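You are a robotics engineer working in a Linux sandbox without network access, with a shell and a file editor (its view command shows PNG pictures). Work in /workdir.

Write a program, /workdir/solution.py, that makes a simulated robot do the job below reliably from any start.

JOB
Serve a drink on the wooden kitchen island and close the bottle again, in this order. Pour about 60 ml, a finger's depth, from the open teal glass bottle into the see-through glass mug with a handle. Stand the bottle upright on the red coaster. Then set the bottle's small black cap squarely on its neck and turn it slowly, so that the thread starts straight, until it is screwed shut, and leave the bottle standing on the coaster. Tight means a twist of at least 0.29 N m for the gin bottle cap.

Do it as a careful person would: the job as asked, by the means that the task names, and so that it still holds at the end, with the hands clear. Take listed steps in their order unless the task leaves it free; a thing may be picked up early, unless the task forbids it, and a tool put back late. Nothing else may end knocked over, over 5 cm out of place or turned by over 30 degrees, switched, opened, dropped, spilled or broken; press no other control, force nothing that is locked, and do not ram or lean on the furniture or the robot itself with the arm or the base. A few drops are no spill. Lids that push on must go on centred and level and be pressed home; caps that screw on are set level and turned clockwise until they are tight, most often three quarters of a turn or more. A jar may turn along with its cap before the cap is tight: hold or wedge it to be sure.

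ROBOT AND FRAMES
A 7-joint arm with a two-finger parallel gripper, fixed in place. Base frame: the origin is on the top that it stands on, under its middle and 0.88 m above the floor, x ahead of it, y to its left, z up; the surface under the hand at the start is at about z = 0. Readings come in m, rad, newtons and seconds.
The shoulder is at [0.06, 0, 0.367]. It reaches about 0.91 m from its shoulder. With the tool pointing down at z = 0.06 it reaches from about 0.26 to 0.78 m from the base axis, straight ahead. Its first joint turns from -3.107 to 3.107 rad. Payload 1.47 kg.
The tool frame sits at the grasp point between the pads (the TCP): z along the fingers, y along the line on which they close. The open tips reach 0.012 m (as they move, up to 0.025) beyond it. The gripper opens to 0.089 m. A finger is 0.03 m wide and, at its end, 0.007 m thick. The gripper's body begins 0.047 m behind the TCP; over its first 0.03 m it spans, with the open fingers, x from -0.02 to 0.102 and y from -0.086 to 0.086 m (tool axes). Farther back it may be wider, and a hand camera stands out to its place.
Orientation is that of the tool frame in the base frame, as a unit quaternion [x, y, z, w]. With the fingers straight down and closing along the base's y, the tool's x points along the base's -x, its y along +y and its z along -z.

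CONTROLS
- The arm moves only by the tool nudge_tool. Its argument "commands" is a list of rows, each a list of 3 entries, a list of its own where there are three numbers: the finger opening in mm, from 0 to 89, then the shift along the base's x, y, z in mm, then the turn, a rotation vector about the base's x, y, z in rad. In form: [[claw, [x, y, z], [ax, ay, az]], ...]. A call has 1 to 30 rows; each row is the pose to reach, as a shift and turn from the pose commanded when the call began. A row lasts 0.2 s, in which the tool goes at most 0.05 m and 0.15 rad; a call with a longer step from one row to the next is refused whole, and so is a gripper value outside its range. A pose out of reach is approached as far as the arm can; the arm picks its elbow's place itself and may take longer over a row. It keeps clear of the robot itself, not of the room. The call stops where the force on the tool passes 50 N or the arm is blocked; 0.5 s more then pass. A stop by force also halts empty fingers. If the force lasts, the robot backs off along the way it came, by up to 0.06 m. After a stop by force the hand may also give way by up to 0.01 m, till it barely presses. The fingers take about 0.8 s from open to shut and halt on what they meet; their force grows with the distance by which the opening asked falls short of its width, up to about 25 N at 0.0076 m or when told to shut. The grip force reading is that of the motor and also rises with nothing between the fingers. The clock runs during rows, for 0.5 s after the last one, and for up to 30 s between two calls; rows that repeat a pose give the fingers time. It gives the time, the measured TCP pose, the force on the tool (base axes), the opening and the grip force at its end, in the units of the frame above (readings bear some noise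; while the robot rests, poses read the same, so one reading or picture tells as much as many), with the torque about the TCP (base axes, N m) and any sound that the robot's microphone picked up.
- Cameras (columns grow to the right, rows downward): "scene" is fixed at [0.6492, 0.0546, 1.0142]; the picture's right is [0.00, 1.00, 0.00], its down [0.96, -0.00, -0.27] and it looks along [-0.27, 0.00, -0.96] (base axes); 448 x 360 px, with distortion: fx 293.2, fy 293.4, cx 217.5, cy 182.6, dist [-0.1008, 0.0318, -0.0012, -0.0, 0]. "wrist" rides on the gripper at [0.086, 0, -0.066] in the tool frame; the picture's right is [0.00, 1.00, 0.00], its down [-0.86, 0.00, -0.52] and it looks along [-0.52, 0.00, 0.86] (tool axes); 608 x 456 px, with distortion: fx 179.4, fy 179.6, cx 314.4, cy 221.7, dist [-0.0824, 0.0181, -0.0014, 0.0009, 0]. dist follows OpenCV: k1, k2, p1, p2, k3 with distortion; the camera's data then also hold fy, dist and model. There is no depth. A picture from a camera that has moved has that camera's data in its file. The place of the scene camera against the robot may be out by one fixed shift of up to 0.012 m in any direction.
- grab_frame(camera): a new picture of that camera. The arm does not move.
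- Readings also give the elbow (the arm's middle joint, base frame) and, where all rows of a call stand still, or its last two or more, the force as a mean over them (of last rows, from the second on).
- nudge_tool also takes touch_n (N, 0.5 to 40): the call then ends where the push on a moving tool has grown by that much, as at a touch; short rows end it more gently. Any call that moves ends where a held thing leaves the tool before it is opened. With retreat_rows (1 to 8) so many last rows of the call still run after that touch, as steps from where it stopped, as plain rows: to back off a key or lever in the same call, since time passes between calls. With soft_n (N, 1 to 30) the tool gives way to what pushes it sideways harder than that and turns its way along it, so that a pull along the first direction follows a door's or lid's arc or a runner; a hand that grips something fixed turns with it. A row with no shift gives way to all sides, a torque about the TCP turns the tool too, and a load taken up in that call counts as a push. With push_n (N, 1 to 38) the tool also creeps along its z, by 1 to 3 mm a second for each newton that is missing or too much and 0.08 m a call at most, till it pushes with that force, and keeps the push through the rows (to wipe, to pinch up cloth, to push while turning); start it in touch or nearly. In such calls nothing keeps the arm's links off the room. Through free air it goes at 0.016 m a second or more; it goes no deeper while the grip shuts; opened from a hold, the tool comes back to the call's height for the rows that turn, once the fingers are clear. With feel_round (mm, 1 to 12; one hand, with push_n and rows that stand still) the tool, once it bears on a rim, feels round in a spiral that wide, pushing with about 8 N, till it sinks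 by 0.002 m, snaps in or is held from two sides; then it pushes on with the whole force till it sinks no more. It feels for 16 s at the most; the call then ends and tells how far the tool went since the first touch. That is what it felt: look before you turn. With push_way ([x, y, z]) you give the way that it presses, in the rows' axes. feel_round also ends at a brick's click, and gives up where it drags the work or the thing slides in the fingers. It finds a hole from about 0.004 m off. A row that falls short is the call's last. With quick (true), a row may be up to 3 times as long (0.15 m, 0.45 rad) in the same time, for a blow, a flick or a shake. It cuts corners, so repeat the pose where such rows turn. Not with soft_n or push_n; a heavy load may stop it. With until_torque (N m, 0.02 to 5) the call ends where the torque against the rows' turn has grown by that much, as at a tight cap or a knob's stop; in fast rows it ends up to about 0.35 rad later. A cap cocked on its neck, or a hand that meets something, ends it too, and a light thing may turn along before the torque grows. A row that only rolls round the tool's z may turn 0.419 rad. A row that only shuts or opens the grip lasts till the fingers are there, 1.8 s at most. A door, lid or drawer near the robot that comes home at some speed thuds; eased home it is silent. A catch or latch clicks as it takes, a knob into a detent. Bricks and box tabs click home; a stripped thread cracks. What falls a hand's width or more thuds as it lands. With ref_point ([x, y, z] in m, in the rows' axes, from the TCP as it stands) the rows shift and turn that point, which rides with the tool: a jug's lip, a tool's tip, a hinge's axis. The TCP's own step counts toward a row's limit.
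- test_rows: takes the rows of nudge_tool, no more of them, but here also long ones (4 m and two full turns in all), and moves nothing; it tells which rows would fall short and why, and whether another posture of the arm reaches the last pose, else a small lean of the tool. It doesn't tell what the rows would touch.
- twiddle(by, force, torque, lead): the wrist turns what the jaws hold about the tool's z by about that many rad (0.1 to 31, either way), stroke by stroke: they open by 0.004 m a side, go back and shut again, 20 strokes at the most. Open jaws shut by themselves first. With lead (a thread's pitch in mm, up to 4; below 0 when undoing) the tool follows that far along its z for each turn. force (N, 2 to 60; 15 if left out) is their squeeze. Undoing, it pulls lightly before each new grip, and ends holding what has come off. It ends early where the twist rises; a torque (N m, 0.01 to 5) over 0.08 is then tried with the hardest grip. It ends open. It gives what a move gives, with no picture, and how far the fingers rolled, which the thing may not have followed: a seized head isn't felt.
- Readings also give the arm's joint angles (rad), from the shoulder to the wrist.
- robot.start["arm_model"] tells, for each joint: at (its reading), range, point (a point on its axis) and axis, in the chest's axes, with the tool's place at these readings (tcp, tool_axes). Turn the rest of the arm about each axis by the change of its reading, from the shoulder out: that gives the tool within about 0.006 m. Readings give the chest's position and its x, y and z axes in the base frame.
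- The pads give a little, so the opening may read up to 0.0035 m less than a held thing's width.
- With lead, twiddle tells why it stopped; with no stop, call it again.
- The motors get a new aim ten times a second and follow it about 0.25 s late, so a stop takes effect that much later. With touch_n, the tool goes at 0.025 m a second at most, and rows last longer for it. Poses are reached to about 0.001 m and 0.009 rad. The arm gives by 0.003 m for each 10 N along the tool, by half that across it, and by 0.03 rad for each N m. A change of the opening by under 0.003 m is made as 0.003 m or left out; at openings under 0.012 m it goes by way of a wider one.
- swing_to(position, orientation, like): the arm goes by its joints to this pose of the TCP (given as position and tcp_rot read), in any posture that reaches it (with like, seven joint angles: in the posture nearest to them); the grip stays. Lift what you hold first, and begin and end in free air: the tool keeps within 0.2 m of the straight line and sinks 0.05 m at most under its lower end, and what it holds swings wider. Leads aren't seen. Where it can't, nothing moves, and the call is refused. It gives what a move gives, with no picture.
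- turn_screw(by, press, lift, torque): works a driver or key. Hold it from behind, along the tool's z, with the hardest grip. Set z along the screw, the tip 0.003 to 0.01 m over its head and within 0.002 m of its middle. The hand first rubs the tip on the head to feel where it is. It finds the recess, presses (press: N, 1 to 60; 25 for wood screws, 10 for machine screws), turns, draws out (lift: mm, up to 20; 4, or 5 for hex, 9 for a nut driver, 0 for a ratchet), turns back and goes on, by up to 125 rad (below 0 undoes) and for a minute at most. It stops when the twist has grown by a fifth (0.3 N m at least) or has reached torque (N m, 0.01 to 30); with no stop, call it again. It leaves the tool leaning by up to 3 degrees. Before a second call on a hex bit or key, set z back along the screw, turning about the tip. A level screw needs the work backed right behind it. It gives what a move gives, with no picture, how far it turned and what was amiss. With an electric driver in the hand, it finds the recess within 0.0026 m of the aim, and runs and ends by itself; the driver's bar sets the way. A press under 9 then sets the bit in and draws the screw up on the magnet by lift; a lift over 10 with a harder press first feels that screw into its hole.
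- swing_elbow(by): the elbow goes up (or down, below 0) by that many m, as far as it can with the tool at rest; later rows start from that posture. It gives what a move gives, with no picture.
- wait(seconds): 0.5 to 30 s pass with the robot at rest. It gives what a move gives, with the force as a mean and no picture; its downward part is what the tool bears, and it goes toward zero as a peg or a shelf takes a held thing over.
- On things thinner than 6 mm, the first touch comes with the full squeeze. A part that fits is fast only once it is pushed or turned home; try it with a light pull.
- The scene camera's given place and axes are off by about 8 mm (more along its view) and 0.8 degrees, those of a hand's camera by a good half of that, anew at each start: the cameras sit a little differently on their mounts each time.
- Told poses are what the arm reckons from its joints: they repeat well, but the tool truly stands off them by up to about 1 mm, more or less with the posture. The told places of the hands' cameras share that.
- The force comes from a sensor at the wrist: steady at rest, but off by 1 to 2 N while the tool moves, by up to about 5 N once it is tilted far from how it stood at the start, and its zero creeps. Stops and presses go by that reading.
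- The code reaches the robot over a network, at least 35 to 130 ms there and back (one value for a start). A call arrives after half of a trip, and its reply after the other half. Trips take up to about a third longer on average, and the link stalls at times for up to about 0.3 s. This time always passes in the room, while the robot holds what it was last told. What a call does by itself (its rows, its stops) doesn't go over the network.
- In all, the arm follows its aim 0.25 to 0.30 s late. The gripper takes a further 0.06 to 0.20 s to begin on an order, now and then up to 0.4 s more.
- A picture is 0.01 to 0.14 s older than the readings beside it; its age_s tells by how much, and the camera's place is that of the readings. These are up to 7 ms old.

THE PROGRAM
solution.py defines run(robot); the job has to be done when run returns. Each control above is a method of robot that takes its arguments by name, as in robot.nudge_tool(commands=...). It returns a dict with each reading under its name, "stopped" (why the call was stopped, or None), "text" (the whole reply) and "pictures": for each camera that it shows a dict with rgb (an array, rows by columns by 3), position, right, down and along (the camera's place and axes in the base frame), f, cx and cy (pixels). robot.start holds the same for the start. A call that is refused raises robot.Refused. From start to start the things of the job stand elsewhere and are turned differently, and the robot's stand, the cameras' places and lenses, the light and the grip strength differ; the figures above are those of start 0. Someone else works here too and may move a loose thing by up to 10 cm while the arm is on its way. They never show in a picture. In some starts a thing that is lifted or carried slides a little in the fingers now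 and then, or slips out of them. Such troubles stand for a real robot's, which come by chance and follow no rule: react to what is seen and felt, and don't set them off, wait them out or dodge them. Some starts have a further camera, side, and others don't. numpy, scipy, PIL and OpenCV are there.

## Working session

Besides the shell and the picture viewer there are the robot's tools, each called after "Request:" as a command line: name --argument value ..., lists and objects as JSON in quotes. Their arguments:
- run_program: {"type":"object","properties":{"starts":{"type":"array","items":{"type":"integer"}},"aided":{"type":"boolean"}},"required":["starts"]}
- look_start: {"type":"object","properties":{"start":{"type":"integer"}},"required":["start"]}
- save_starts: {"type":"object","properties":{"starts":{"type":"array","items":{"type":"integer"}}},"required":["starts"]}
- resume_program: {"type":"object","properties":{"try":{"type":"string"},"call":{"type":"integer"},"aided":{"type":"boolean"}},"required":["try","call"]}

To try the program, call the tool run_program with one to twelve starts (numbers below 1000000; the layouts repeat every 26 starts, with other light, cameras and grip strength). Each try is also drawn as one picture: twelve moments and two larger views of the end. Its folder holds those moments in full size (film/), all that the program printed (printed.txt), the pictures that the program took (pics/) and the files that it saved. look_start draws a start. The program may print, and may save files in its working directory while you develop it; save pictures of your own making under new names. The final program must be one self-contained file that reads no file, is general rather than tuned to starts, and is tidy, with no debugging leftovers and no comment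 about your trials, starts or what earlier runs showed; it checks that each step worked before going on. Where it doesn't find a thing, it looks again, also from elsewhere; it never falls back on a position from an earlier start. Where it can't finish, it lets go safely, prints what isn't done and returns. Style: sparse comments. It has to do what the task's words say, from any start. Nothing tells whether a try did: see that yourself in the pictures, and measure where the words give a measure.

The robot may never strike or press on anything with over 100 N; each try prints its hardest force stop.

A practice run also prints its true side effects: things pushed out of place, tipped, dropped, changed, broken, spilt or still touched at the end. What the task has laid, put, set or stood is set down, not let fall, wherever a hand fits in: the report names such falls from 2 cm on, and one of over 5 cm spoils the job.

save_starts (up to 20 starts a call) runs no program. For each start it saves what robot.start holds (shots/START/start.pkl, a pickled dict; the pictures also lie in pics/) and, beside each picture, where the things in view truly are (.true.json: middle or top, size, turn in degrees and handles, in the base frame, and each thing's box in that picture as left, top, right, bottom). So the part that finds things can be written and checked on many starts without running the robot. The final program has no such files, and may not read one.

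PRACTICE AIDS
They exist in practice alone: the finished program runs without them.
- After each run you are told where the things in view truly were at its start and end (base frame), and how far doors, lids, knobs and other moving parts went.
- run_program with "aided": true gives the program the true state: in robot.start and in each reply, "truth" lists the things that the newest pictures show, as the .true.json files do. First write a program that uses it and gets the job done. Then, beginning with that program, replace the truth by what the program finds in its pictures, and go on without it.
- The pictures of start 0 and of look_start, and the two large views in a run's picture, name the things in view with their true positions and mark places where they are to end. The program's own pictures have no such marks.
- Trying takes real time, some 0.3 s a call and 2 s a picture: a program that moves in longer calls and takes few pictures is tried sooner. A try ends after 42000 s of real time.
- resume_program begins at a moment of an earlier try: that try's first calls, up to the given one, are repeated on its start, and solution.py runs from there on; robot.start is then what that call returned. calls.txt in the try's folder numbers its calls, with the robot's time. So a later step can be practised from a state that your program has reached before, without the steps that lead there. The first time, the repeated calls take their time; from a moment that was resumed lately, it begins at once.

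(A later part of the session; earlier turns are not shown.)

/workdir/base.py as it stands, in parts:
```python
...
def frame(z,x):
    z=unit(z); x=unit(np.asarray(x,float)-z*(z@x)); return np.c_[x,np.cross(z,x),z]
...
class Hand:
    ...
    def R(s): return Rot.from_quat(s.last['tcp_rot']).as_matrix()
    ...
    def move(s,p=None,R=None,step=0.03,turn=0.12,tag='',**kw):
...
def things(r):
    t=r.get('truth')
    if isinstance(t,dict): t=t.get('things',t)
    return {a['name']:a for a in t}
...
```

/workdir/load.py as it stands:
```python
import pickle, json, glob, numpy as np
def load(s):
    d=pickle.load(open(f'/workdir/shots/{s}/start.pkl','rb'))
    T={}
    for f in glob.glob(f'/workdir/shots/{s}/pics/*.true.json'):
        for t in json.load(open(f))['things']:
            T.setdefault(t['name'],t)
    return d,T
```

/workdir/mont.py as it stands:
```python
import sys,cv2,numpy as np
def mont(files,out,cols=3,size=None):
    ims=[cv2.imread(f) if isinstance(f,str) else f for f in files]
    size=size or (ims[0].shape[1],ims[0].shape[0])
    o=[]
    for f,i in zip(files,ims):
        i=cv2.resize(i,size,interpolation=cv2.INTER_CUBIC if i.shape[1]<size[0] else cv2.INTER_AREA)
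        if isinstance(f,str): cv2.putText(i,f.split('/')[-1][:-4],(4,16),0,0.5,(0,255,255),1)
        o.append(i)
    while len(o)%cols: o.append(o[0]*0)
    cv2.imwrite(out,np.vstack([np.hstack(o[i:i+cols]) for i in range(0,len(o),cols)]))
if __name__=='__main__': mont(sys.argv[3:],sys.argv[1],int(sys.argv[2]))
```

View /workdir/view/a.png

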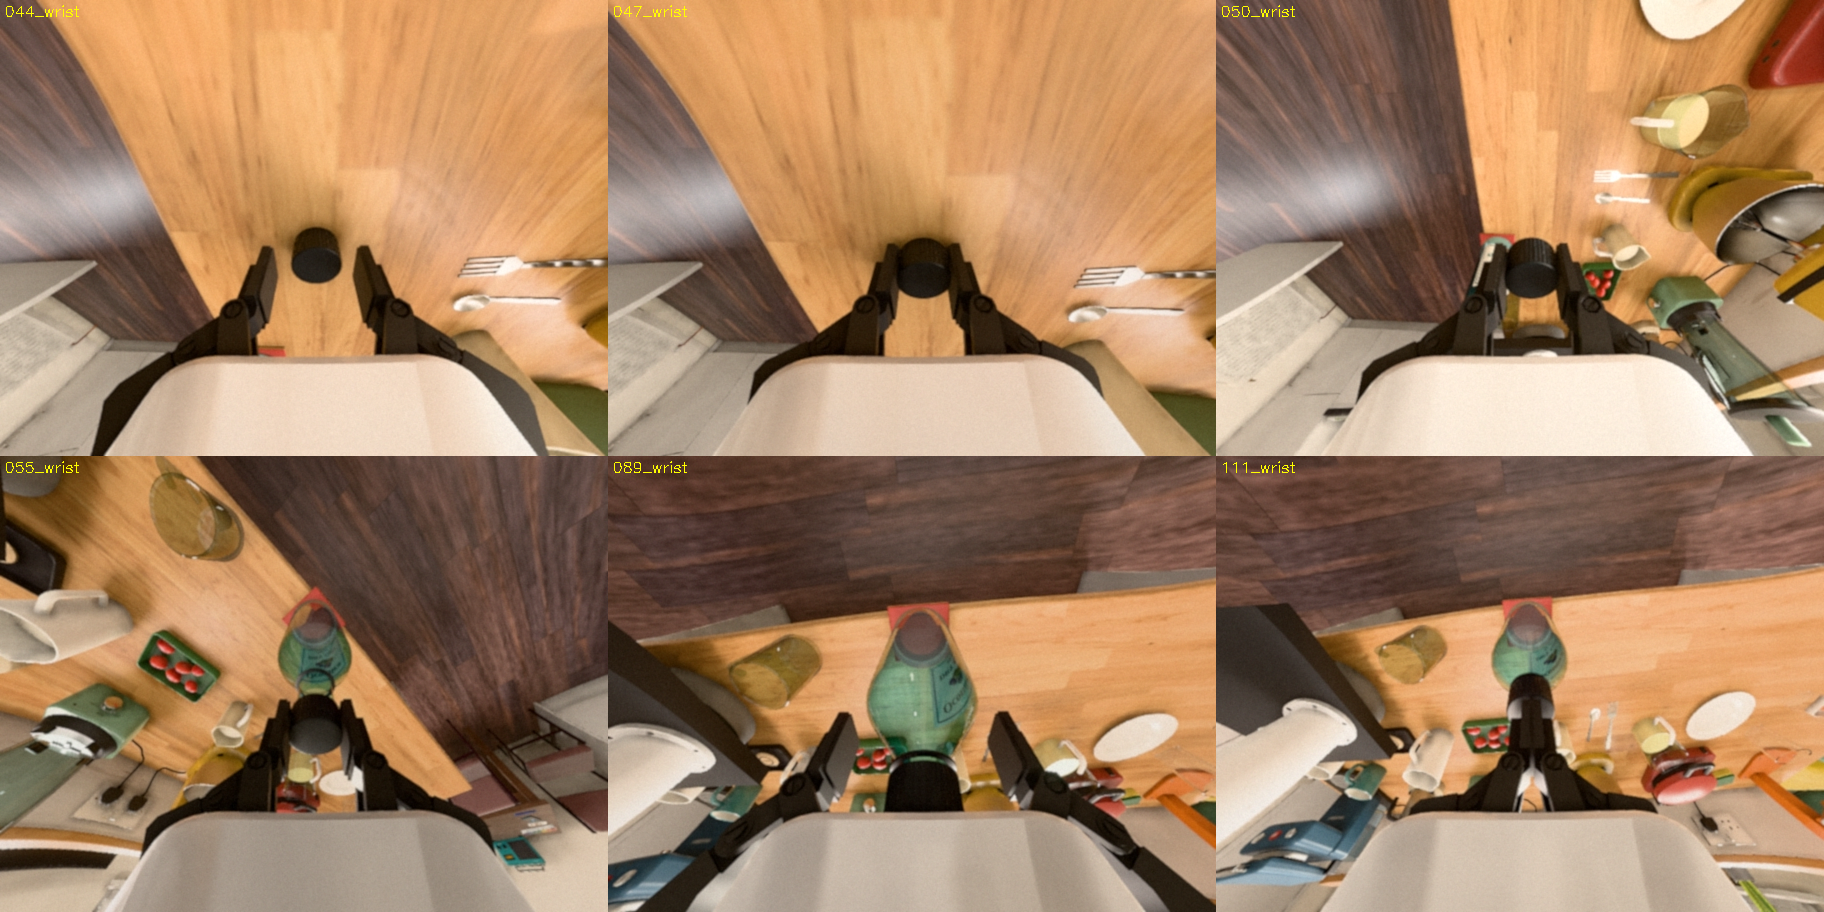

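View /workdir/view/c.png

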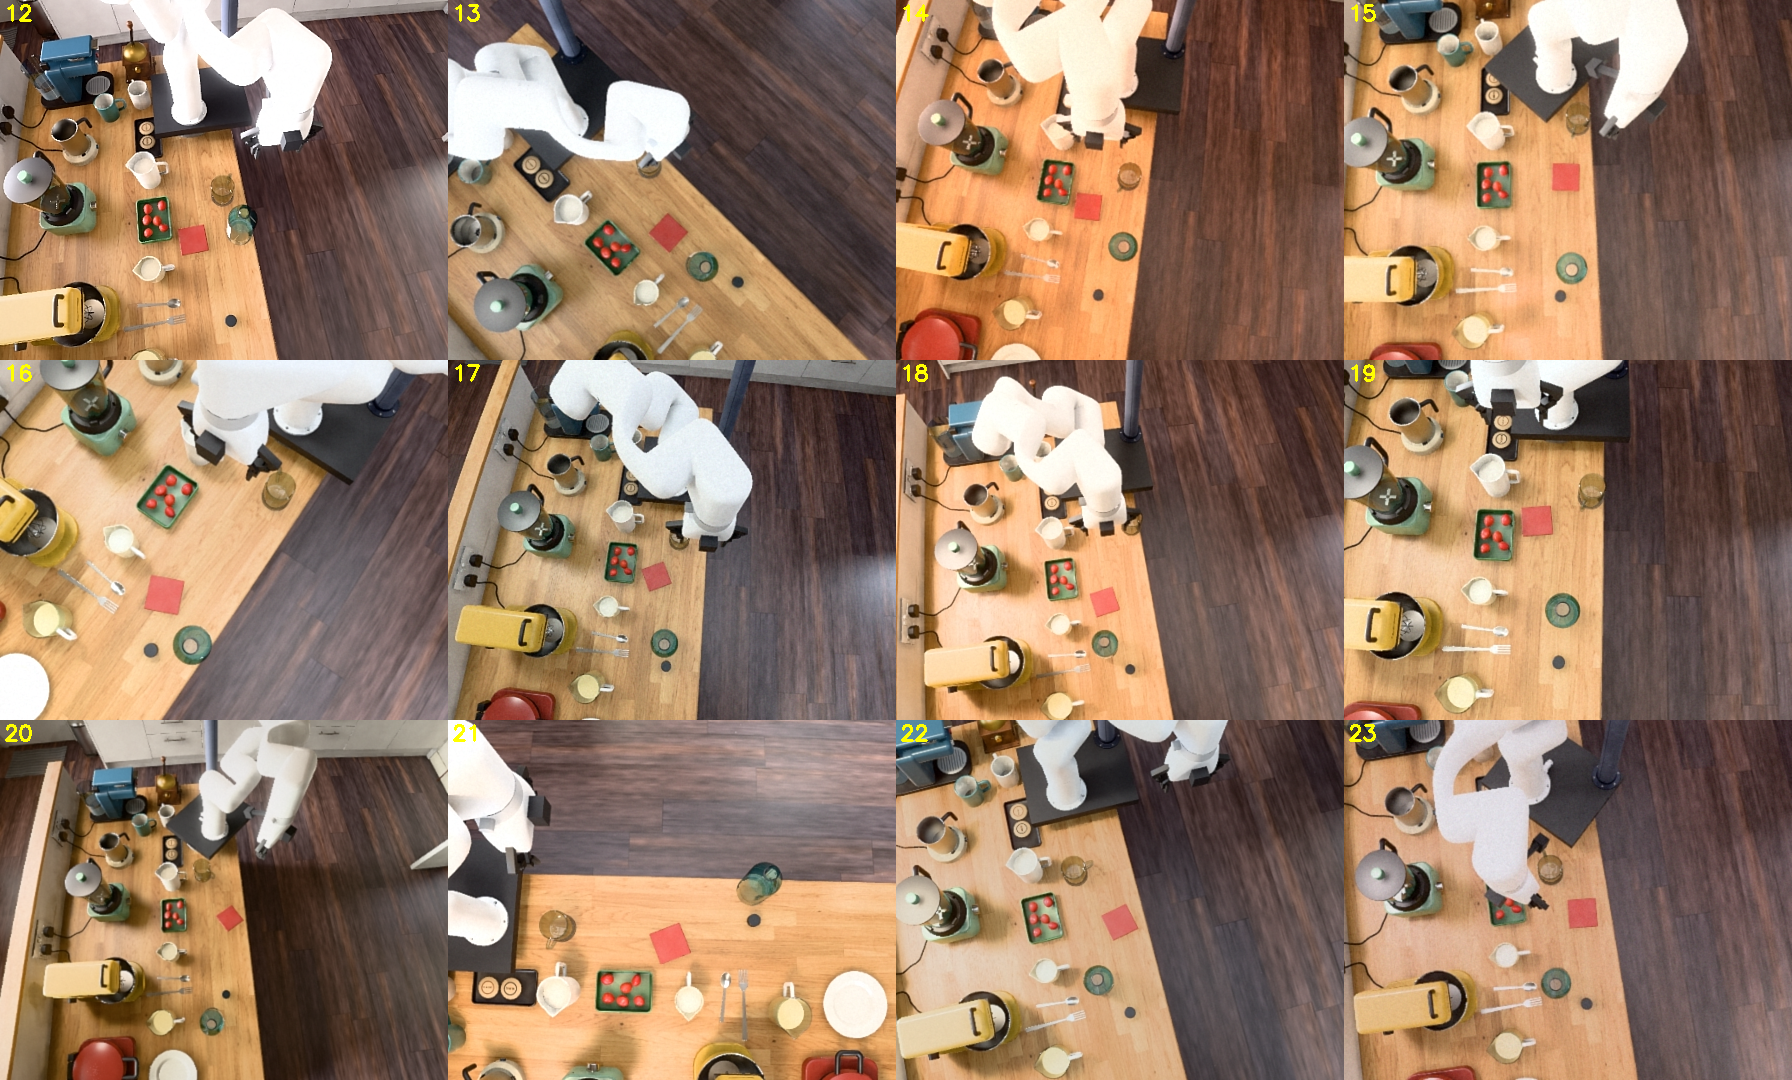

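```bash
cd /workdir && python3 - <<'E'
from load import load
import numpy as np, json
np.set_printoptions(precision=3,suppress=True,linewidth=200)
for s in range(26):
    d,T=load(s)
    f=lambda n:np.array(T[n]['centre'][:2]) if n in T else np.array([np.nan]*2)
    print(s,'bot',f('gin bottle'),'mug',f('glass mug'),T.get('glass mug',{}).get('yaw'),'co',f('coaster'),'pun',f('punnet'),T.get('punnet',{}).get('yaw'),'milk',f('milk jug'),'cream',f('cream jug'),'p',np.array(d['position']),'q',np.array(d['joint angles']).round(1),list(d['pictures']))
d,T=load(0)
for k,v in T.items(): print(v)
print(d['arm_model'])
E
```

```text
0 bot [0.638 0.043] mug [0.376 0.108] 84.0 co [ 0.507 -0.016] pun [ 0.42 -0.17] 0.0 milk [ 0.26  -0.162] cream [ 0.59  -0.173] p [ 0.441 -0.034  0.415] q [ 1.3 -0.8 -1.   2.1 -0.6  1.6 -2.6] ['scene', 'wrist']
1 bot [ 0.646 -0.046] mug [0.314 0.067] -57.0 co [0.514 0.102] pun [ 0.42 -0.17] 0.0 milk [ 0.26  -0.162] cream [nan nan] p [ 0.356 -0.259  0.442] q [-0.7 -0.3 -0.   2.  -0.   1.4  2.4] ['scene', 'wrist']
2 bot [ 0.679 -0.035] mug [0.328 0.097] -166.0 co [0.514 0.028] pun [nan nan] None milk [ 0.26  -0.162] cream [nan nan] p [ 0.343 -0.311  0.422] q [-0.9 -0.2  0.   2.   0.   1.4  2.3] ['scene', 'wrist']
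3 bot [0.608 0.024] mug [0.283 0.109] 160.0 co [0.502 0.116] pun [nan nan] None milk [nan nan] cream [nan nan] p [0.364 0.144 0.416] q [ 1.2 -0.6 -0.6  2.2 -0.3  1.4 -2.4] ['scene', 'wrist']
4 bot [ 0.643 -0.053] mug [0.273 0.06 ] 94.0 co [0.662 0.082] pun [nan nan] None milk [ 0.26  -0.162] cream [nan nan] p [ 0.316 -0.054  0.466] q [-1.3 -1.   0.6  2.2  0.5  1.8  2.3] ['scene', 'wrist']
5 bot [ 0.653 -0.012] mug [ 0.265 -0.012] -103.0 co [0.508 0.041] pun [nan nan] None milk [nan nan] cream [nan nan] p [0.35  0.161 0.388] q [ 1.  -0.6 -0.4  2.3 -0.2  1.3 -2.4] ['scene', 'wrist']
6 bot [0.64  0.114] mug [0.203 0.097] -160.0 co [0.466 0.059] pun [ 0.37 -0.17] 0.0 milk [ 0.21  -0.162] cream [ 0.54  -0.173] p [0.387 0.057 0.381] q [ 1.3 -0.8 -0.8  2.3 -0.6  1.5 -2.4] ['scene', 'wrist']
7 bot [ 0.659 -0.005] mug [0.297 0.047] -179.0 co [ 0.486 -0.035] pun [ 0.42 -0.17] 0.0 milk [ 0.26  -0.162] cream [ 0.59  -0.173] p [ 0.353 -0.089  0.405] q [-1.9 -1.3  0.8  2.3  0.8  1.9  1.9] ['scene', 'wrist']
8 bot [0.662 0.048] mug [ 0.302 -0.004] -63.0 co [0.516 0.077] pun [ 0.42 -0.17] 0.0 milk [ 0.26  -0.162] cream [nan nan] p [ 0.397 -0.239  0.381] q [-0.9 -0.2  0.2  2.1  0.1  1.2  2.5] ['scene', 'wrist']
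9 bot [ 0.65  -0.031] mug [0.335 0.051] -147.0 co [0.512 0.108] pun [ 0.42 -0.17] 0.0 milk [ 0.26  -0.162] cream [ 0.59  -0.173] p [ 0.373 -0.026  0.38 ] q [ 1.2 -1.  -0.8  2.3 -0.7  1.6 -2.5] ['scene', 'wrist']
10 bot [0.623 0.081] mug [0.25  0.036] 52.0 co [ 0.5  -0.02] pun [nan nan] None milk [ 0.26  -0.162] cream [nan nan] p [ 0.414 -0.145  0.462] q [-0.7 -0.3  0.3  2.   0.1  1.5  2.7] ['scene', 'wrist']
11 bot [0.772 0.105] mug [0.301 0.104] 3.0 co [0.524 0.011] pun [ 0.42 -0.17] 0.0 milk [ 0.26  -0.162] cream [ 0.59  -0.173] p [ 0.392 -0.169  0.441] q [-0.7 -0.4  0.2  2.1  0.1  1.4  2.6] ['scene', 'wrist']
12 bot [0.506 0.106] mug [0.357 0.08 ] 145.0 co [ 0.504 -0.05 ] pun [nan nan] None milk [nan nan] cream [nan nan] p [0.425 0.183 0.405] q [ 1.3 -0.3 -0.7  2.1 -0.2  1.3 -2.5] ['scene', 'wrist', 'side']
13 bot [ 0.649 -0.017] mug [0.305 0.098] 158.0 co [ 0.51  -0.014] pun [nan nan] None milk [ 0.26  -0.162] cream [nan nan] p [0.375 0.113 0.387] q [ 1.2 -0.7 -0.7  2.3 -0.4  1.4 -2.4] ['scene', 'wrist']
14 bot [0.603 0.084] mug [0.388 0.07 ] -28.0 co [ 0.487 -0.049] pun [ 0.42 -0.17] 0.0 milk [ 0.26  -0.162] cream [nan nan] p [ 0.375 -0.005  0.396] q [ 1.3 -1.  -0.8  2.3 -0.7  1.7 -2.4] ['scene', 'wrist']
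15 bot [ 0.492 -0.399] mug [ 0.206 -0.062] -66.0 co [ 0.29  -0.205] pun [nan nan] None milk [nan nan] cream [nan nan] p [ 0.357 -0.09   0.42 ] q [-0.6 -0.6  0.2  2.3  0.1  1.4  2.7] ['scene', 'wrist']
16 bot [0.69  0.111] mug [0.241 0.063] -150.0 co [ 0.638 -0.025] pun [nan nan] None milk [nan nan] cream [nan nan] p [ 0.4   -0.004  0.46 ] q [-1.4 -1.   0.8  2.   0.7  1.8  2.4] ['scene', 'wrist']
17 bot [0.636 0.017] mug [0.251 0.049] 142.0 co [ 0.408 -0.034] pun [nan nan] None milk [nan nan] cream [nan nan] p [0.383 0.084 0.431] q [ 1.4 -0.8 -0.8  2.2 -0.5  1.6 -2.4] ['scene', 'wrist']
18 bot [ 0.681 -0.041] mug [0.236 0.116] -172.0 co [ 0.523 -0.024] pun [nan nan] None milk [nan nan] cream [nan nan] p [0.419 0.005 0.483] q [ 1.5 -0.9 -0.9  1.9 -0.6  1.8 -2.5] ['scene', 'wrist']
19 bot [0.637 0.037] mug [0.305 0.102] -27.0 co [ 0.369 -0.049] pun [nan nan] None milk [ 0.26  -0.162] cream [nan nan] p [ 0.315 -0.058  0.472] q [-1.4 -1.   0.6  2.2  0.5  1.8  2.2] ['scene', 'wrist']
20 bot [ 0.584 -0.629] mug [ 0.157 -0.181] 13.0 co [ 0.371 -0.264] pun [nan nan] None milk [nan nan] cream [nan nan] p [ 0.376 -0.096  0.403] q [-1.7 -1.1  0.9  2.2  0.7  1.7  2.1] ['scene', 'wrist']
21 bot [0.765 0.114] mug [ 0.236 -0.018] -110.0 co [ 0.54  -0.038] pun [nan nan] None milk [nan nan] cream [nan nan] p [0.299 0.116 0.469] q [ 1.  -0.8 -0.3  2.2 -0.2  1.7 -2.4] ['scene', 'wrist', 'side']
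22 bot [ 0.657 -0.036] mug [ 0.303 -0.019] 103.0 co [0.489 0.067] pun [nan nan] None milk [nan nan] cream [nan nan] p [0.284 0.27  0.483] q [ 0.7 -0.4  0.1  2.   0.   1.6 -2.3] ['scene', 'wrist']
23 bot [0.487 0.417] mug [0.22  0.189] -124.0 co [0.27  0.356] pun [nan nan] None milk [nan nan] cream [nan nan] p [0.363 0.228 0.473] q [ 1.2 -0.4 -0.4  1.9 -0.1  1.5 -2.4] ['scene', 'wrist']
24 bot [0.66  0.094] mug [0.366 0.013] 106.0 co [0.492 0.02 ] pun [nan nan] None milk [ 0.26  -0.162] cream [nan nan] p [ 0.405 -0.171  0.465] q [-0.8 -0.3  0.3  2.   0.1  1.5  2.6] ['scene', 'wrist']
25 bot [0.627 0.076] mug [0.343 0.081] -61.0 co [0.505 0.01 ] pun [nan nan] None milk [nan nan] cream [nan nan] p [0.326 0.226 0.46 ] q [ 0.8 -0.4 -0.1  2.1 -0.   1.5 -2.4] ['scene', 'wrist']
{'name': 'gin bottle', 'centre': [0.638, 0.043, 0.122], 'size': [0.084, 0.084, 0.243], 'yaw': -86.0, 'tilt': 0, 'foot_top_z': [0.0, 0.243], 'box': [327, 209, 367, 285]}
{'name': 'glass mug', 'centre': [0.376, 0.108, 0.05], 'size': [0.106, 0.076, 0.1], 'yaw': 84.0, 'tilt': 0, 'foot_top_z': [0.0, 0.1], 'box': [353, 107, 407, 150]}
{'name': 'coaster', 'centre': [0.507, -0.016, 0.003], 'size': [0.09, 0.09, 0.006], 'yaw': -93.0, 'tilt': 0, 'foot_top_z': [0.0, 0.006], 'box': [305, 162, 341, 196]}
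{'name': 'strawberry', 'centre': [0.452, -0.141, 0.015], 'size': [0.032, 0.027, 0.025], 'yaw': -105.0, 'tilt': 50, 'foot_top_z': [-0.007, 0.038], 'box': [268, 154, 281, 165]}
{'name': 'milk jug', 'centre': [0.26, -0.162, 0.065], 'size': [0.135, 0.082, 0.13], 'yaw': 90.0, 'tilt': 0, 'foot_top_z': [0.0, 0.13], 'box': [190, 11, 284, 93]}
{'name': 'cream jug', 'centre': [0.59, -0.173, 0.045], 'size': [0.123, 0.07, 0.09], 'yaw': 90.0, 'tilt': 0, 'foot_top_z': [0.0, 0.09], 'box': [240, 196, 287, 233]}
{'name': 'punnet', 'centre': [0.42, -0.17, 0.015], 'size': [0.15, 0.11, 0.03], 'yaw': 0.0, 'tilt': 0, 'foot_top_z': [0.0, 0.03], 'box': [231, 112, 286, 178]}
{'name': 'blender lid', 'centre': [0.35, -0.45, 0.3], 'size': [0.134, 0.134, 0.04], 'yaw': 180.0, 'tilt': 0, 'foot_top_z': [0.28, 0.32], 'handles': [[0.35, -0.45, 0.309]], 'box': [-84, 90, -10, 183]}
{'at': [1.32767, -0.81751, -0.97372, 2.07048, -0.64926, 1.60291, -2.6262], 'range': [[-3.05433, 3.05433], [-2.02458, 2.05949], [-3.05433, 3.05433], [-0.05236, 3.15905], [-3.05433, 3.05433], [-1.65806, 3.10669], [-3.05433, 3.05433]], 'point': [[0.06, 0.0, 0.0], [0.06, 0.0, 0.0], [0.0085, -0.2074, 0.2004], [0.0555, -0.1983, 0.222], [0.3748, -0.0715, 0.2948], [0.3748, -0.0715, 0.2948], [0.441, -0.0341, 0.1978]], 'axis': [[0.0, 0.0, 1.0], [-0.9706, 0.2408, 0.0], [-0.1757, -0.708, 0.684], [-0.4095, 0.6844, 0.6032], [0.8699, 0.4921, 0.0323], [-0.4923, 0.8704, -0.0014], [0.0009, -0.0011, -1.0]], 'slides': [False, False, False, False, False, False, False], 'tcp': [0.4411, -0.0343, 0.048], 'tool_axes': [[-1.0, 0.0007, -0.0009], [0.0007, 1.0, -0.0011], [0.0009, -0.0011, -1.0]]}
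```

```bash
cd /workdir && python3 - <<'E'
import json,glob
T={}
for s in range(40):
    for f in glob.glob(f'shots/{s}/pics/*.true.json'):
        th=json.load(open(f))['things']
        names={t['name']:t for t in th}
        if s in (0,1,2,7,8,9,10,11,12,13,14,19,21,22,24,25):
            for t in th: T.setdefault(t['name'],[]).append((s,t['centre'],t['size'],t['foot_top_z']))
for k,v in T.items():
    if k not in('gin bottle','glass mug','coaster','strawberry'): print(k,len(v),v[0])
E
python3 mont.py view/a.png 2 shots/12/pics/000_side.png shots/21/pics/000_side.png shots/23/pics/000_wrist.png shots/20/pics/000_wrist.png
```

```text
Traceback (most recent call last):
  File "<stdin>", line 8, in <module>
KeyError: 'size'
```

View /workdir/view/a.png

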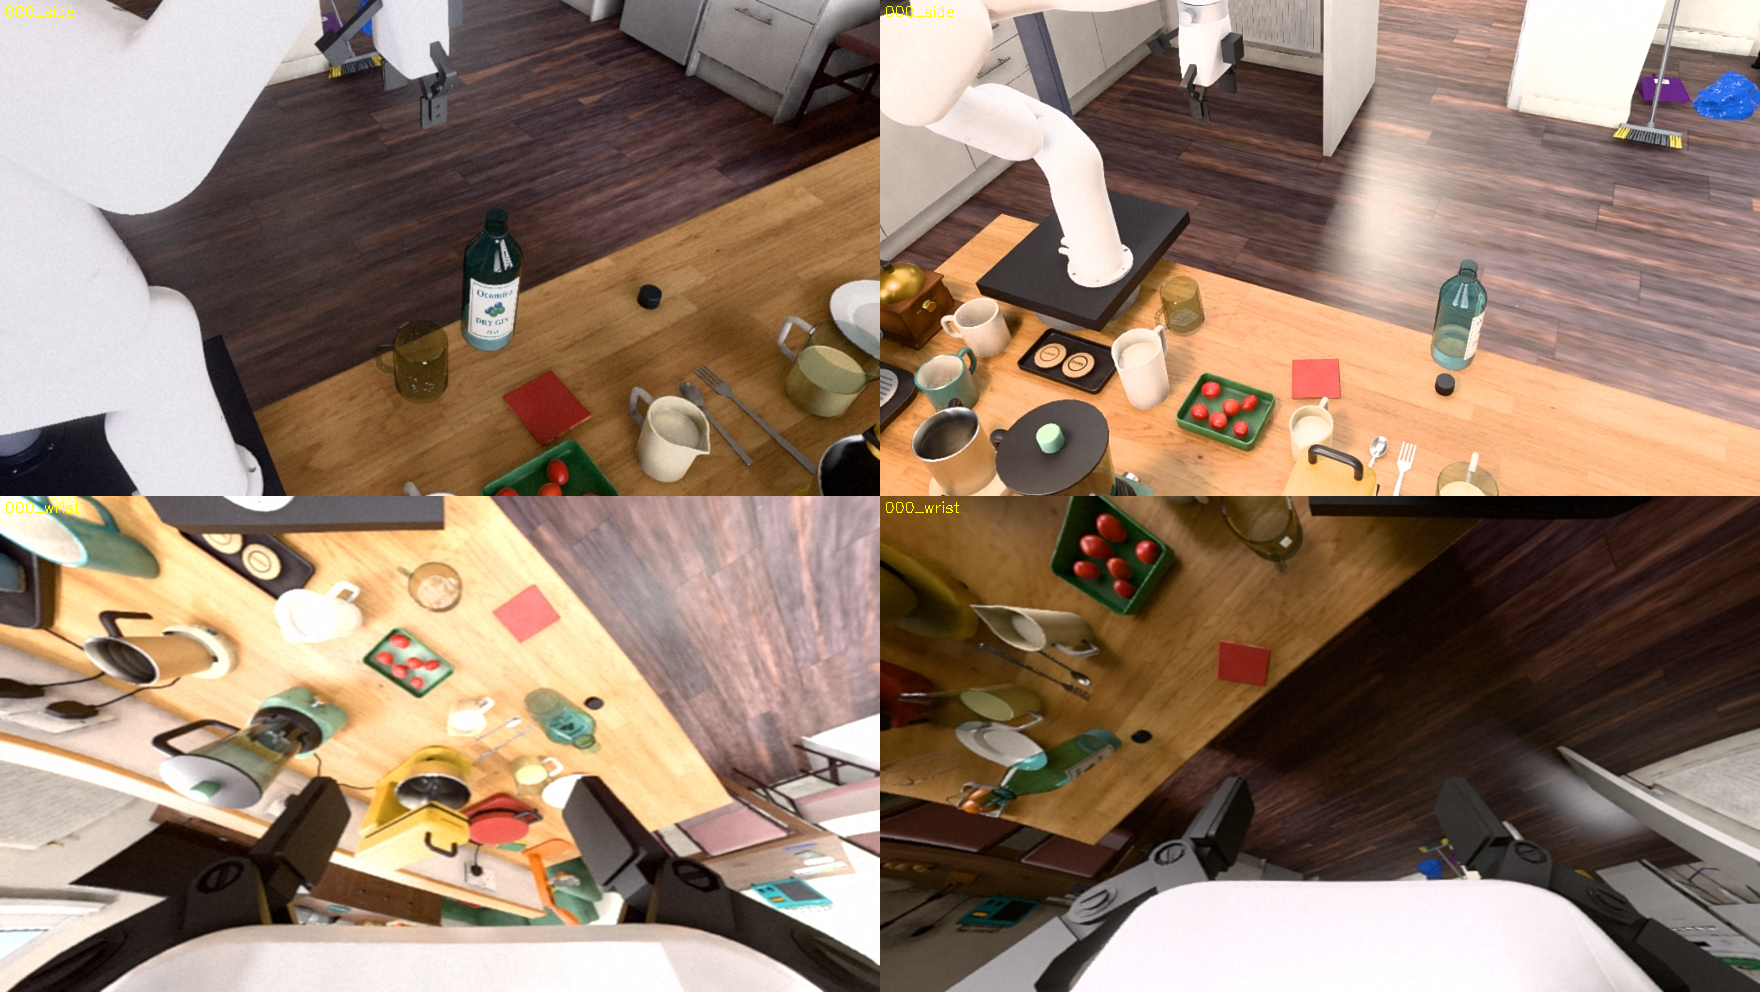

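```bash
cd /workdir && cat kin.py base.py > solution.py && cat >> solution.py <<'E'
def run(robot):
    h=Hand(robot); h.claw=0
    h.note=lambda r,tag='': (setattr(h,'last',r),r)[1]
    def st(tag,r):
        h.last=r; a=things(r).get('gin bottle cap',{}); b=things(r).get('gin bottle',{}); c=things(r).get('coaster',{})
        print(tag,r['time_s'],r['position'],'z',h.R[:2,2],'F',r['wrist_force'],'T',r['wrist_torque'],'cap',a.get('centre'),a.get('tilt'),'bot',b.get('centre'),b.get('tilt'),(r['stopped'] or '')[:200])
    def go(d,w=(0,0,0),n=1,**kw): return robot.nudge_tool(commands=[[h.claw,[1000*float(x)*(i+1)/n for x in d],[float(x)*(i+1)/n for x in w]] for i in range(n)],**kw)
    p0=np.array([0.5028,0.116,0.276]); R=frame([0,0,-1],h.R[:,0])
    for o in ([1,0],[2,0],[3,0],[0,2],[0,-2],[-2,0],[4.5,0]):
        p=p0+0.001*np.array(o+[0])
        h.move(p,R); st('over %s'%o,h.move(p,R))
        st('   down',go([0,0,-0.02],n=10,touch_n=3))
        if h.p[2]>0.262:
            st('   push',go([0,0,0],n=8,push_n=4))
            if h.p[2]>0.262 and o[0]>2.5:
                r=go([0,0,0],n=4,push_n=6,feel_round=5); st('   feel',r); print(r['text'][:600])
        st('   up',go([0,0,0.276-h.p[2]],n=4))
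    print('\n'*2500)
E
```

```text
(no output)
```

Request:
resume_program --try "runs/008_start3" --call 45 --aided true

```text
start 3: the program ran to its end; ended at 144 s after 37 calls; force stops 0; side effects: gin bottle/cap is still touched; picture: runs/015_start3/film.png
truly, at the start (base frame, m): gin bottle middle [0.608, 0.024, 0.122], turned 97.0 degrees; glass mug middle [0.283, 0.109, 0.05], turned 160.0 degrees; coaster middle [0.502, 0.116, 0.003], turned -92.0 degrees
truly, at the end (base frame, m): gin bottle middle [0.505, 0.119, 0.128], turned 67.0 degrees; glass mug middle [0.283, 0.109, 0.05], turned 160.0 degrees; coaster middle [0.503, 0.117, 0.003], turned -92.0 degrees; gin bottle cap middle [0.51, 0.121, 0.261], turned 137.0 degrees; cream jug middle [0.54, -0.173, 0.045], turned 90.0 degrees; strawberry middle [0.402, -0.141, 0.015], turned -105.0 degrees; strawberry middle [0.375, -0.161, 0.016], turned 22.0 degrees; strawberry middle [0.323, -0.139, 0.015], turned -3.0 degrees; teaspoon middle [0.64, -0.18, 0.004], turned 85.0 degrees; punnet middle [0.37, -0.17, 0.015], turned 0.0 degrees; strawberry middle [0.411, -0.194, 0.016], turned -20.0 degrees; strawberry middle [0.367, -0.195, 0.017], turned -13.0 degrees; strawberry middle [0.328, -0.189, 0.017], turned 1.0 degrees
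```

```bash
cd /workdir; grep -v '^$' runs/015_start3/printed.txt | cut -c1-250
```

```text
over [1, 0] 65.9 [0.5039, 0.1161, 0.2759] z [-0.0029 -0.0075] F [0.0, -0.1, 0.2] T [0.01, -0.01, 0.0] cap [0.504, 0.116, 0.261] 1 bot [0.502, 0.116, 0.127] 0 
   down 67.0 [0.5042, 0.1157, 0.276] z [-0.0029 -0.0075] F [-0.3, -0.3, 0.7] T [0.03, -0.02, 0.0] cap [0.504, 0.116, 0.261] 1 bot [0.502, 0.116, 0.127] 0 stopped in row 3: the force on the tool changed by as much as was asked; the commanded pose now 
   push 69.3 [0.5048, 0.116, 0.2757] z [ 0.0004 -0.0045] F [-0.8, -0.2, 5.0] T [0.08, 0.02, 0.0] cap [0.505, 0.116, 0.261] 0 bot [0.503, 0.117, 0.127] 0 
   up 70.7 [0.5043, 0.1157, 0.2757] z [ 0.0004 -0.0045] F [0.0, 0.0, 3.2] T [0.05, 0.01, 0.0] cap [0.504, 0.116, 0.261] 0 bot [0.502, 0.116, 0.127] 0 
over [2, 0] 72.5 [0.5046, 0.1162, 0.2757] z [ 0.003  -0.0033] F [-0.2, -0.6, 3.4] T [0.02, 0.08, 0.0] cap [0.505, 0.116, 0.261] 0 bot [0.503, 0.117, 0.127] 0 
   down 73.7 [0.5045, 0.1162, 0.2757] z [ 0.003  -0.0033] F [0.1, 0.1, 0.4] T [-0.02, 0.01, -0.01] cap [0.505, 0.116, 0.261] 0 bot [0.503, 0.117, 0.127] 0 stopped in row 3: the force on the tool changed by as much as was asked; the commanded pose now
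   push 76.0 [0.5049, 0.116, 0.2757] z [ 0.0037 -0.0014] F [-0.5, 0.4, 4.9] T [0.04, 0.1, -0.01] cap [0.505, 0.116, 0.261] 0 bot [0.503, 0.116, 0.127] 0 
   up 77.4 [0.5047, 0.1164, 0.2757] z [ 0.0037 -0.0015] F [0.0, -0.3, 3.4] T [0.04, 0.05, -0.01] cap [0.505, 0.117, 0.261] 0 bot [0.503, 0.117, 0.127] 0 
over [3, 0] 79.2 [0.5057, 0.1158, 0.2756] z [-0.0037  0.0015] F [-0.8, -0.4, 3.8] T [0.05, 0.05, -0.01] cap [0.506, 0.116, 0.261] 0 bot [0.503, 0.116, 0.127] 0 
   down 80.4 [0.5062, 0.1158, 0.2756] z [-0.0056  0.0022] F [0.0, 0.0, 0.5] T [-0.01, -0.02, 0.0] cap [0.506, 0.116, 0.261] 0 bot [0.503, 0.116, 0.127] 0 stopped in row 3: the force on the tool changed by as much as was asked; the commanded pose now 
   push 82.6 [0.5064, 0.1161, 0.2758] z [0. 0.] F [-0.3, -0.6, 4.8] T [0.01, 0.04, -0.01] cap [0.506, 0.116, 0.261] 0 bot [0.503, 0.117, 0.127] 0 
   feel 99.5 [0.5108, 0.1171, 0.2761] z [-0.0019  0.0007] F [-1.5, 0.3, 4.9] T [-0.01, 0.12, -0.01] cap [0.511, 0.117, 0.261] 0 bot [0.504, 0.117, 0.128] 1 
time_s: 99.5
position: [0.5108, 0.1171, 0.2761]
tcp_rot: [0.363, 0.932, 0.0, -0.001]
wrist_force: [-1.5, 0.3, 4.9]
mean force: [-0.01, -0.09, 5.8]
wrist_torque: [-0.01, 0.12, -0.01]
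gripper_width: 0.034
grasp_force: 21.9
joint angles: [-0.096, 0.049, 0.354, 2.14, -0.019, 0.958, -2.131]
elbow: [0.1251, 0.012, 0.657]
joints allow a turn about the tool's z of: [5.061, -0.873]
the tool went since the first touch: [0.0044, 0.0009, 0.0003]
chest position: [-0.0001, -0.0001, 0.367]
chest axes: [[1.0, 0.0, 0.0001], [0.0, 1.0, 0.0], [-0.0001, 0.0, 1.0]]
   up 101.0 [0.5108, 0.117, 0.276] z [-0.0019  0.0007] F [-1.3, 0.4, 5.0] T [-0.03, 0.13, -0.01] cap [0.511, 0.117, 0.261] 0 bot [0.504, 0.117, 0.128] 0 
over [0, 2] 102.7 [0.5027, 0.1175, 0.2765] z [0.0033 0.003 ] F [1.7, -0.3, 5.4] T [-0.12, 0.02, 0.01] cap [0.503, 0.118, 0.262] 0 bot [0.5, 0.117, 0.128] 1 
   down 103.8 [0.5021, 0.1177, 0.2762] z [0.0007 0.0019] F [0.3, 0.1, -0.3] T [-0.02, 0.03, -0.01] cap [0.502, 0.118, 0.261] 0 bot [0.503, 0.117, 0.127] 0 stopped in row 3: the force on the tool changed by as much as was asked; the commanded pose now
   push 106.1 [0.5013, 0.1179, 0.2757] z [-0.0011  0.0026] F [-0.4, -0.2, 3.5] T [-0.05, 0.0, -0.02] cap [0.501, 0.118, 0.261] 0 bot [0.503, 0.117, 0.127] 0 
   up 107.5 [0.5014, 0.1179, 0.2756] z [-0.0011  0.0026] F [-0.4, 0.0, 3.3] T [-0.08, -0.04, -0.01] cap [0.501, 0.118, 0.261] 0 bot [0.504, 0.117, 0.127] 0 
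over [0, -2] 109.3 [0.5028, 0.1134, 0.2762] z [0.0026 0.0011] F [0.1, 1.1, 3.1] T [0.04, 0.01, 0.01] cap [0.503, 0.113, 0.261] 0 bot [0.504, 0.114, 0.128] 1 
   down 110.4 [0.5028, 0.1124, 0.2756] z [0.0026 0.0011] F [0.0, 0.3, -0.4] T [-0.05, -0.01, -0.01] cap [0.503, 0.113, 0.261] 0 bot [0.504, 0.116, 0.127] 0 stopped in row 3: the force on the tool changed by as much as was asked; the commanded pose no
   push 112.7 [0.5025, 0.1122, 0.2755] z [0.0003 0.0063] F [0.1, 0.5, 3.3] T [-0.01, -0.06, 0.0] cap [0.502, 0.113, 0.261] 0 bot [0.504, 0.116, 0.127] 0 
   up 114.2 [0.5025, 0.1121, 0.2755] z [0.0003 0.0063] F [0.1, 0.1, 3.3] T [0.02, -0.05, -0.01] cap [0.502, 0.112, 0.261] 0 bot [0.504, 0.116, 0.127] 0 
over [-2, 0] 115.9 [0.501, 0.1164, 0.2756] z [ 0.0004 -0.0045] F [0.5, -0.6, 2.1] T [-0.01, -0.03, -0.02] cap [0.501, 0.116, 0.261] 0 bot [0.504, 0.117, 0.127] 0 
   down 117.0 [0.5005, 0.1166, 0.2759] z [-0.0003 -0.0063] F [0.4, -0.1, 0.5] T [-0.02, 0.01, -0.01] cap [0.501, 0.117, 0.261] 0 bot [0.504, 0.117, 0.127] 0 stopped in row 3: the force on the tool changed by as much as was asked; the commanded pose n
   push 119.3 [0.5007, 0.1164, 0.2757] z [ 0.003  -0.0033] F [0.2, -0.3, 5.1] T [0.08, 0.0, -0.01] cap [0.501, 0.117, 0.261] 0 bot [0.504, 0.117, 0.127] 0 
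   up 120.8 [0.5009, 0.1162, 0.2758] z [ 0.0011 -0.0026] F [-0.1, 0.1, 3.5] T [0.05, -0.01, 0.0] cap [0.501, 0.116, 0.261] 0 bot [0.504, 0.116, 0.127] 0 
over [4.5, 0] 122.5 [0.5077, 0.1158, 0.2763] z [-0.0037  0.0015] F [-0.8, 0.2, 4.4] T [0.01, 0.02, 0.0] cap [0.508, 0.116, 0.261] 0 bot [0.507, 0.116, 0.128] 2 
   down 123.7 [0.5079, 0.1157, 0.2759] z [0.0007 0.0019] F [0.3, 0.1, -0.5] T [-0.01, 0.03, -0.01] cap [0.508, 0.116, 0.261] 0 bot [0.504, 0.116, 0.127] 0 stopped in row 3: the force on the tool changed by as much as was asked; the commanded pose now
   push 126.0 [0.508, 0.1162, 0.2759] z [ 0.0037 -0.0015] F [0.4, -0.2, 2.9] T [-0.08, 0.07, -0.01] cap [0.508, 0.116, 0.261] 0 bot [0.504, 0.117, 0.127] 0 
   feel 142.8 [0.5092, 0.1208, 0.2764] z [ 0.0056 -0.0022] F [-0.9, -1.4, 5.9] T [-0.14, 0.05, -0.01] cap [0.51, 0.121, 0.262] 0 bot [0.505, 0.119, 0.128] 1 
time_s: 142.8
position: [0.5092, 0.1208, 0.2764]
tcp_rot: [0.363, 0.932, 0.0, 0.003]
wrist_force: [-0.9, -1.4, 5.9]
mean force: [0.09, -0.03, 5.75]
wrist_torque: [-0.14, 0.05, -0.01]
gripper_width: 0.034
grasp_force: 22.1
joint angles: [-0.08, 0.044, 0.347, 2.147, -0.023, 0.951, -2.117]
elbow: [0.123, 0.013, 0.6581]
joints allow a turn about the tool's z of: [5.061, -0.873]
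the tool went since the first touch: [0.0015, 0.0047, 0.0007]
chest position: [-0.0001, -0.0001, 0.367]
chest axes: [[1.0, 0.0, 0.0001], [0.0, 1.0, 0.0], [-0.0001, 0.0, 1.0]]
   up 144.3 [0.5093, 0.1209, 0.2763] z [ 0.0056 -0.0022] F [-0.7, -1.6, 5.6] T [-0.11, 0.07, 0.0] cap [0.51, 0.121, 0.261] 0 bot [0.505, 0.119, 0.128] 1 
```

```bash
cd /workdir && cat kin.py base.py > solution.py && cat >> solution.py <<'E'
def run(robot):
    h=Hand(robot); h.claw=0
    h.note=lambda r,tag='': (setattr(h,'last',r),r)[1]
    def st(tag,r):
        h.last=r; a=things(r).get('gin bottle cap',{}); b=things(r).get('gin bottle',{}); c=things(r).get('coaster',{})
        print(tag,r['time_s'],r['position'],'z',h.R[:2,2],'F',r['wrist_force'],'T',r['wrist_torque'],'cap',a.get('centre'),a.get('tilt'),'bot',b.get('centre'),b.get('tilt'),(r['stopped'] or '')[:20])
    def go(d,w=(0,0,0),n=1,**kw): return robot.nudge_tool(commands=[[h.claw,[1000*float(x)*(i+1)/n for x in d],[float(x)*(i+1)/n for x in w]] for i in range(n)],**kw)
    p0=np.array([0.5022,0.116,0.279]); R=frame([0,0,-1],h.R[:,0])
    for o in ([-1.8,0],[-1.2,0],[1.8,0],[1.2,0],[0,1.8],[0,1.2],[0,-1.8],[0,-1.2],[-0.6,0],[0.6,0],[0,0.6],[0,-0.6]):
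        p=p0+0.001*np.array(o+[0])
        h.move(p,R); st('over %s'%o,h.move(p,R))
        st('   down',go([0,0,-0.012],n=6,touch_n=2))
        h.last=go([0,0,0.280-h.p[2]],n=2)
    print('\n'*2500)
E
```

```text
(no output)
```

Request:
resume_program --try "runs/008_start3" --call 45 --aided true

```text
start 3: the program ran to its end; ended at 116 s after 48 calls; force stops 0; side effects: gin bottle/cap is still touched; picture: runs/016_start3/film.png
truly, at the start (base frame, m): gin bottle middle [0.608, 0.024, 0.122], turned 97.0 degrees; glass mug middle [0.283, 0.109, 0.05], turned 160.0 degrees; coaster middle [0.502, 0.116, 0.003], turned -92.0 degrees
truly, at the end (base frame, m): gin bottle middle [0.502, 0.116, 0.127], turned 68.0 degrees; glass mug middle [0.283, 0.109, 0.05], turned 160.0 degrees; coaster middle [0.502, 0.116, 0.003], turned -92.0 degrees; gin bottle cap middle [0.502, 0.116, 0.265], turned 137.0 degrees; cream jug middle [0.54, -0.173, 0.045], turned 90.0 degrees; strawberry middle [0.402, -0.141, 0.015], turned -105.0 degrees; strawberry middle [0.375, -0.161, 0.016], turned 22.0 degrees; strawberry middle [0.323, -0.139, 0.015], turned -3.0 degrees; teaspoon middle [0.64, -0.18, 0.004], turned 85.0 degrees; punnet middle [0.37, -0.17, 0.015], turned 0.0 degrees; strawberry middle [0.411, -0.194, 0.016], turned -20.0 degrees; strawberry middle [0.367, -0.195, 0.017], turned -13.0 degrees; strawberry middle [0.328, -0.189, 0.017], turned 1.0 degrees
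```

```bash
cd /workdir; grep -v '^$' runs/016_start3/printed.txt | cut -c1-250
```

```text
over [-1.8, 0] 65.9 [0.501, 0.1154, 0.2781] z [-0.0104 -0.0046] F [0.0, -0.1, -0.3] T [0.01, 0.0, -0.01] cap [0.501, 0.116, 0.263] 1 bot [0.502, 0.116, 0.128] 0 
   down 67.3 [0.5014, 0.1156, 0.276] z [-0.0104 -0.0046] F [0.0, 0.0, 0.4] T [0.01, 0.0, -0.01] cap [0.501, 0.116, 0.261] 1 bot [0.502, 0.116, 0.127] 0 stopped in row 4: th
over [-1.2, 0] 70.0 [0.5012, 0.1162, 0.2788] z [0.0007 0.0019] F [0.1, 0.0, -0.3] T [0.01, 0.0, -0.01] cap [0.501, 0.117, 0.264] 0 bot [0.502, 0.116, 0.127] 0 
   down 71.5 [0.5009, 0.1158, 0.2757] z [0.0007 0.0019] F [0.2, 0.0, 0.4] T [0.01, -0.01, -0.01] cap [0.501, 0.116, 0.261] 0 bot [0.502, 0.116, 0.127] 0 stopped in row 4: th
over [1.8, 0] 74.3 [0.5038, 0.1166, 0.2796] z [-0.0029 -0.0075] F [-0.1, -0.2, -0.3] T [0.03, -0.02, -0.01] cap [0.504, 0.116, 0.265] 0 bot [0.502, 0.116, 0.127] 0 
   down 75.8 [0.5042, 0.1165, 0.2757] z [-0.0029 -0.0075] F [0.2, -0.2, 0.3] T [0.03, 0.04, -0.01] cap [0.504, 0.117, 0.261] 0 bot [0.502, 0.116, 0.127] 0 stopped in row 4: th
over [1.2, 0] 78.6 [0.5028, 0.1158, 0.2789] z [0.0007 0.0019] F [0.0, 0.0, -0.3] T [0.01, 0.0, -0.01] cap [0.503, 0.116, 0.264] 0 bot [0.502, 0.116, 0.127] 0 
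   down 80.4 [0.5029, 0.1161, 0.2666] z [0.0007 0.0019] F [0.0, -0.2, -0.1] T [0.03, -0.01, 0.0] cap [0.503, 0.116, 0.252] 0 bot [0.502, 0.116, 0.127] 0 
over [0, 1.8] 83.2 [0.5027, 0.1176, 0.2791] z [0.0007 0.0019] F [0.3, 0.0, -0.3] T [0.0, 0.05, 0.0] cap [0.503, 0.118, 0.264] 0 bot [0.502, 0.116, 0.127] 0 
   down 84.6 [0.5031, 0.1174, 0.2758] z [0.0007 0.0019] F [-0.1, -0.1, 0.3] T [0.01, -0.01, -0.01] cap [0.503, 0.118, 0.261] 0 bot [0.502, 0.116, 0.127] 0 stopped in row 4: th
over [0, 1.2] 87.4 [0.5017, 0.1167, 0.2798] z [0.0007 0.0019] F [0.1, 0.1, -0.4] T [-0.02, 0.0, -0.01] cap [0.502, 0.117, 0.265] 0 bot [0.502, 0.116, 0.127] 0 
   down 88.8 [0.5019, 0.1168, 0.276] z [0.0007 0.0019] F [0.1, 0.1, 0.3] T [-0.02, 0.03, -0.01] cap [0.502, 0.117, 0.261] 0 bot [0.502, 0.116, 0.127] 0 stopped in row 4: th
over [0, -1.8] 91.6 [0.5018, 0.1144, 0.2796] z [ 0.0019 -0.0007] F [-0.2, -0.1, -0.2] T [0.02, -0.04, -0.01] cap [0.502, 0.115, 0.265] 0 bot [0.502, 0.116, 0.127] 0 
   down 93.1 [0.5024, 0.1148, 0.2758] z [0.0007 0.0019] F [0.0, -0.1, 0.2] T [0.0, 0.01, -0.01] cap [0.502, 0.115, 0.261] 0 bot [0.502, 0.116, 0.127] 0 stopped in row 4: th
over [0, -1.2] 95.8 [0.502, 0.1147, 0.2788] z [0.0007 0.0019] F [0.2, 0.2, -0.3] T [-0.03, 0.01, -0.01] cap [0.502, 0.115, 0.264] 0 bot [0.502, 0.116, 0.127] 0 
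   down 97.3 [0.5029, 0.1151, 0.2758] z [0.0007 0.0019] F [-0.1, 0.1, 0.5] T [-0.02, 0.01, -0.01] cap [0.503, 0.115, 0.261] 0 bot [0.503, 0.116, 0.127] 0 stopped in row 4: th
over [-0.6, 0] 100.1 [0.5022, 0.1159, 0.2797] z [0.0007 0.0019] F [0.2, 0.0, -0.3] T [-0.01, 0.02, -0.01] cap [0.502, 0.116, 0.265] 0 bot [0.502, 0.116, 0.127] 0 
   down 101.9 [0.5019, 0.1161, 0.2673] z [0.0007 0.0019] F [0.0, 0.3, 0.0] T [-0.04, -0.01, 0.0] cap [0.502, 0.116, 0.252] 0 bot [0.502, 0.116, 0.127] 0 
over [0.6, 0] 104.7 [0.503, 0.1152, 0.2792] z [-0.0049  0.004 ] F [0.0, 0.3, -0.3] T [-0.05, -0.01, -0.01] cap [0.503, 0.115, 0.264] 0 bot [0.502, 0.116, 0.127] 0 
   down 106.6 [0.5028, 0.1153, 0.2671] z [-0.0049  0.004 ] F [0.2, 0.2, -0.1] T [-0.04, 0.02, -0.01] cap [0.503, 0.116, 0.252] 0 bot [0.502, 0.116, 0.127] 0 
over [0, 0.6] 109.3 [0.5022, 0.117, 0.2791] z [ 0.0008 -0.0089] F [0.2, 0.0, -0.4] T [0.0, 0.02, -0.01] cap [0.502, 0.117, 0.264] 0 bot [0.502, 0.116, 0.127] 0 
   down 110.7 [0.502, 0.1171, 0.2756] z [ 0.0008 -0.0089] F [0.1, 0.0, 0.2] T [-0.01, 0.03, 0.0] cap [0.502, 0.117, 0.261] 0 bot [0.503, 0.116, 0.127] 0 stopped in row 4: th
over [0, -0.6] 113.5 [0.502, 0.1152, 0.2789] z [0.0045 0.0004] F [0.0, 0.3, -0.2] T [-0.05, -0.01, -0.01] cap [0.502, 0.116, 0.264] 0 bot [0.503, 0.116, 0.127] 0 
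   down 114.9 [0.502, 0.1154, 0.2752] z [0.0045 0.0004] F [0.2, 0.1, -0.2] T [-0.02, 0.02, 0.0] cap [0.502, 0.116, 0.26] 0 bot [0.502, 0.116, 0.127] 0 stopped in row 4: th
```

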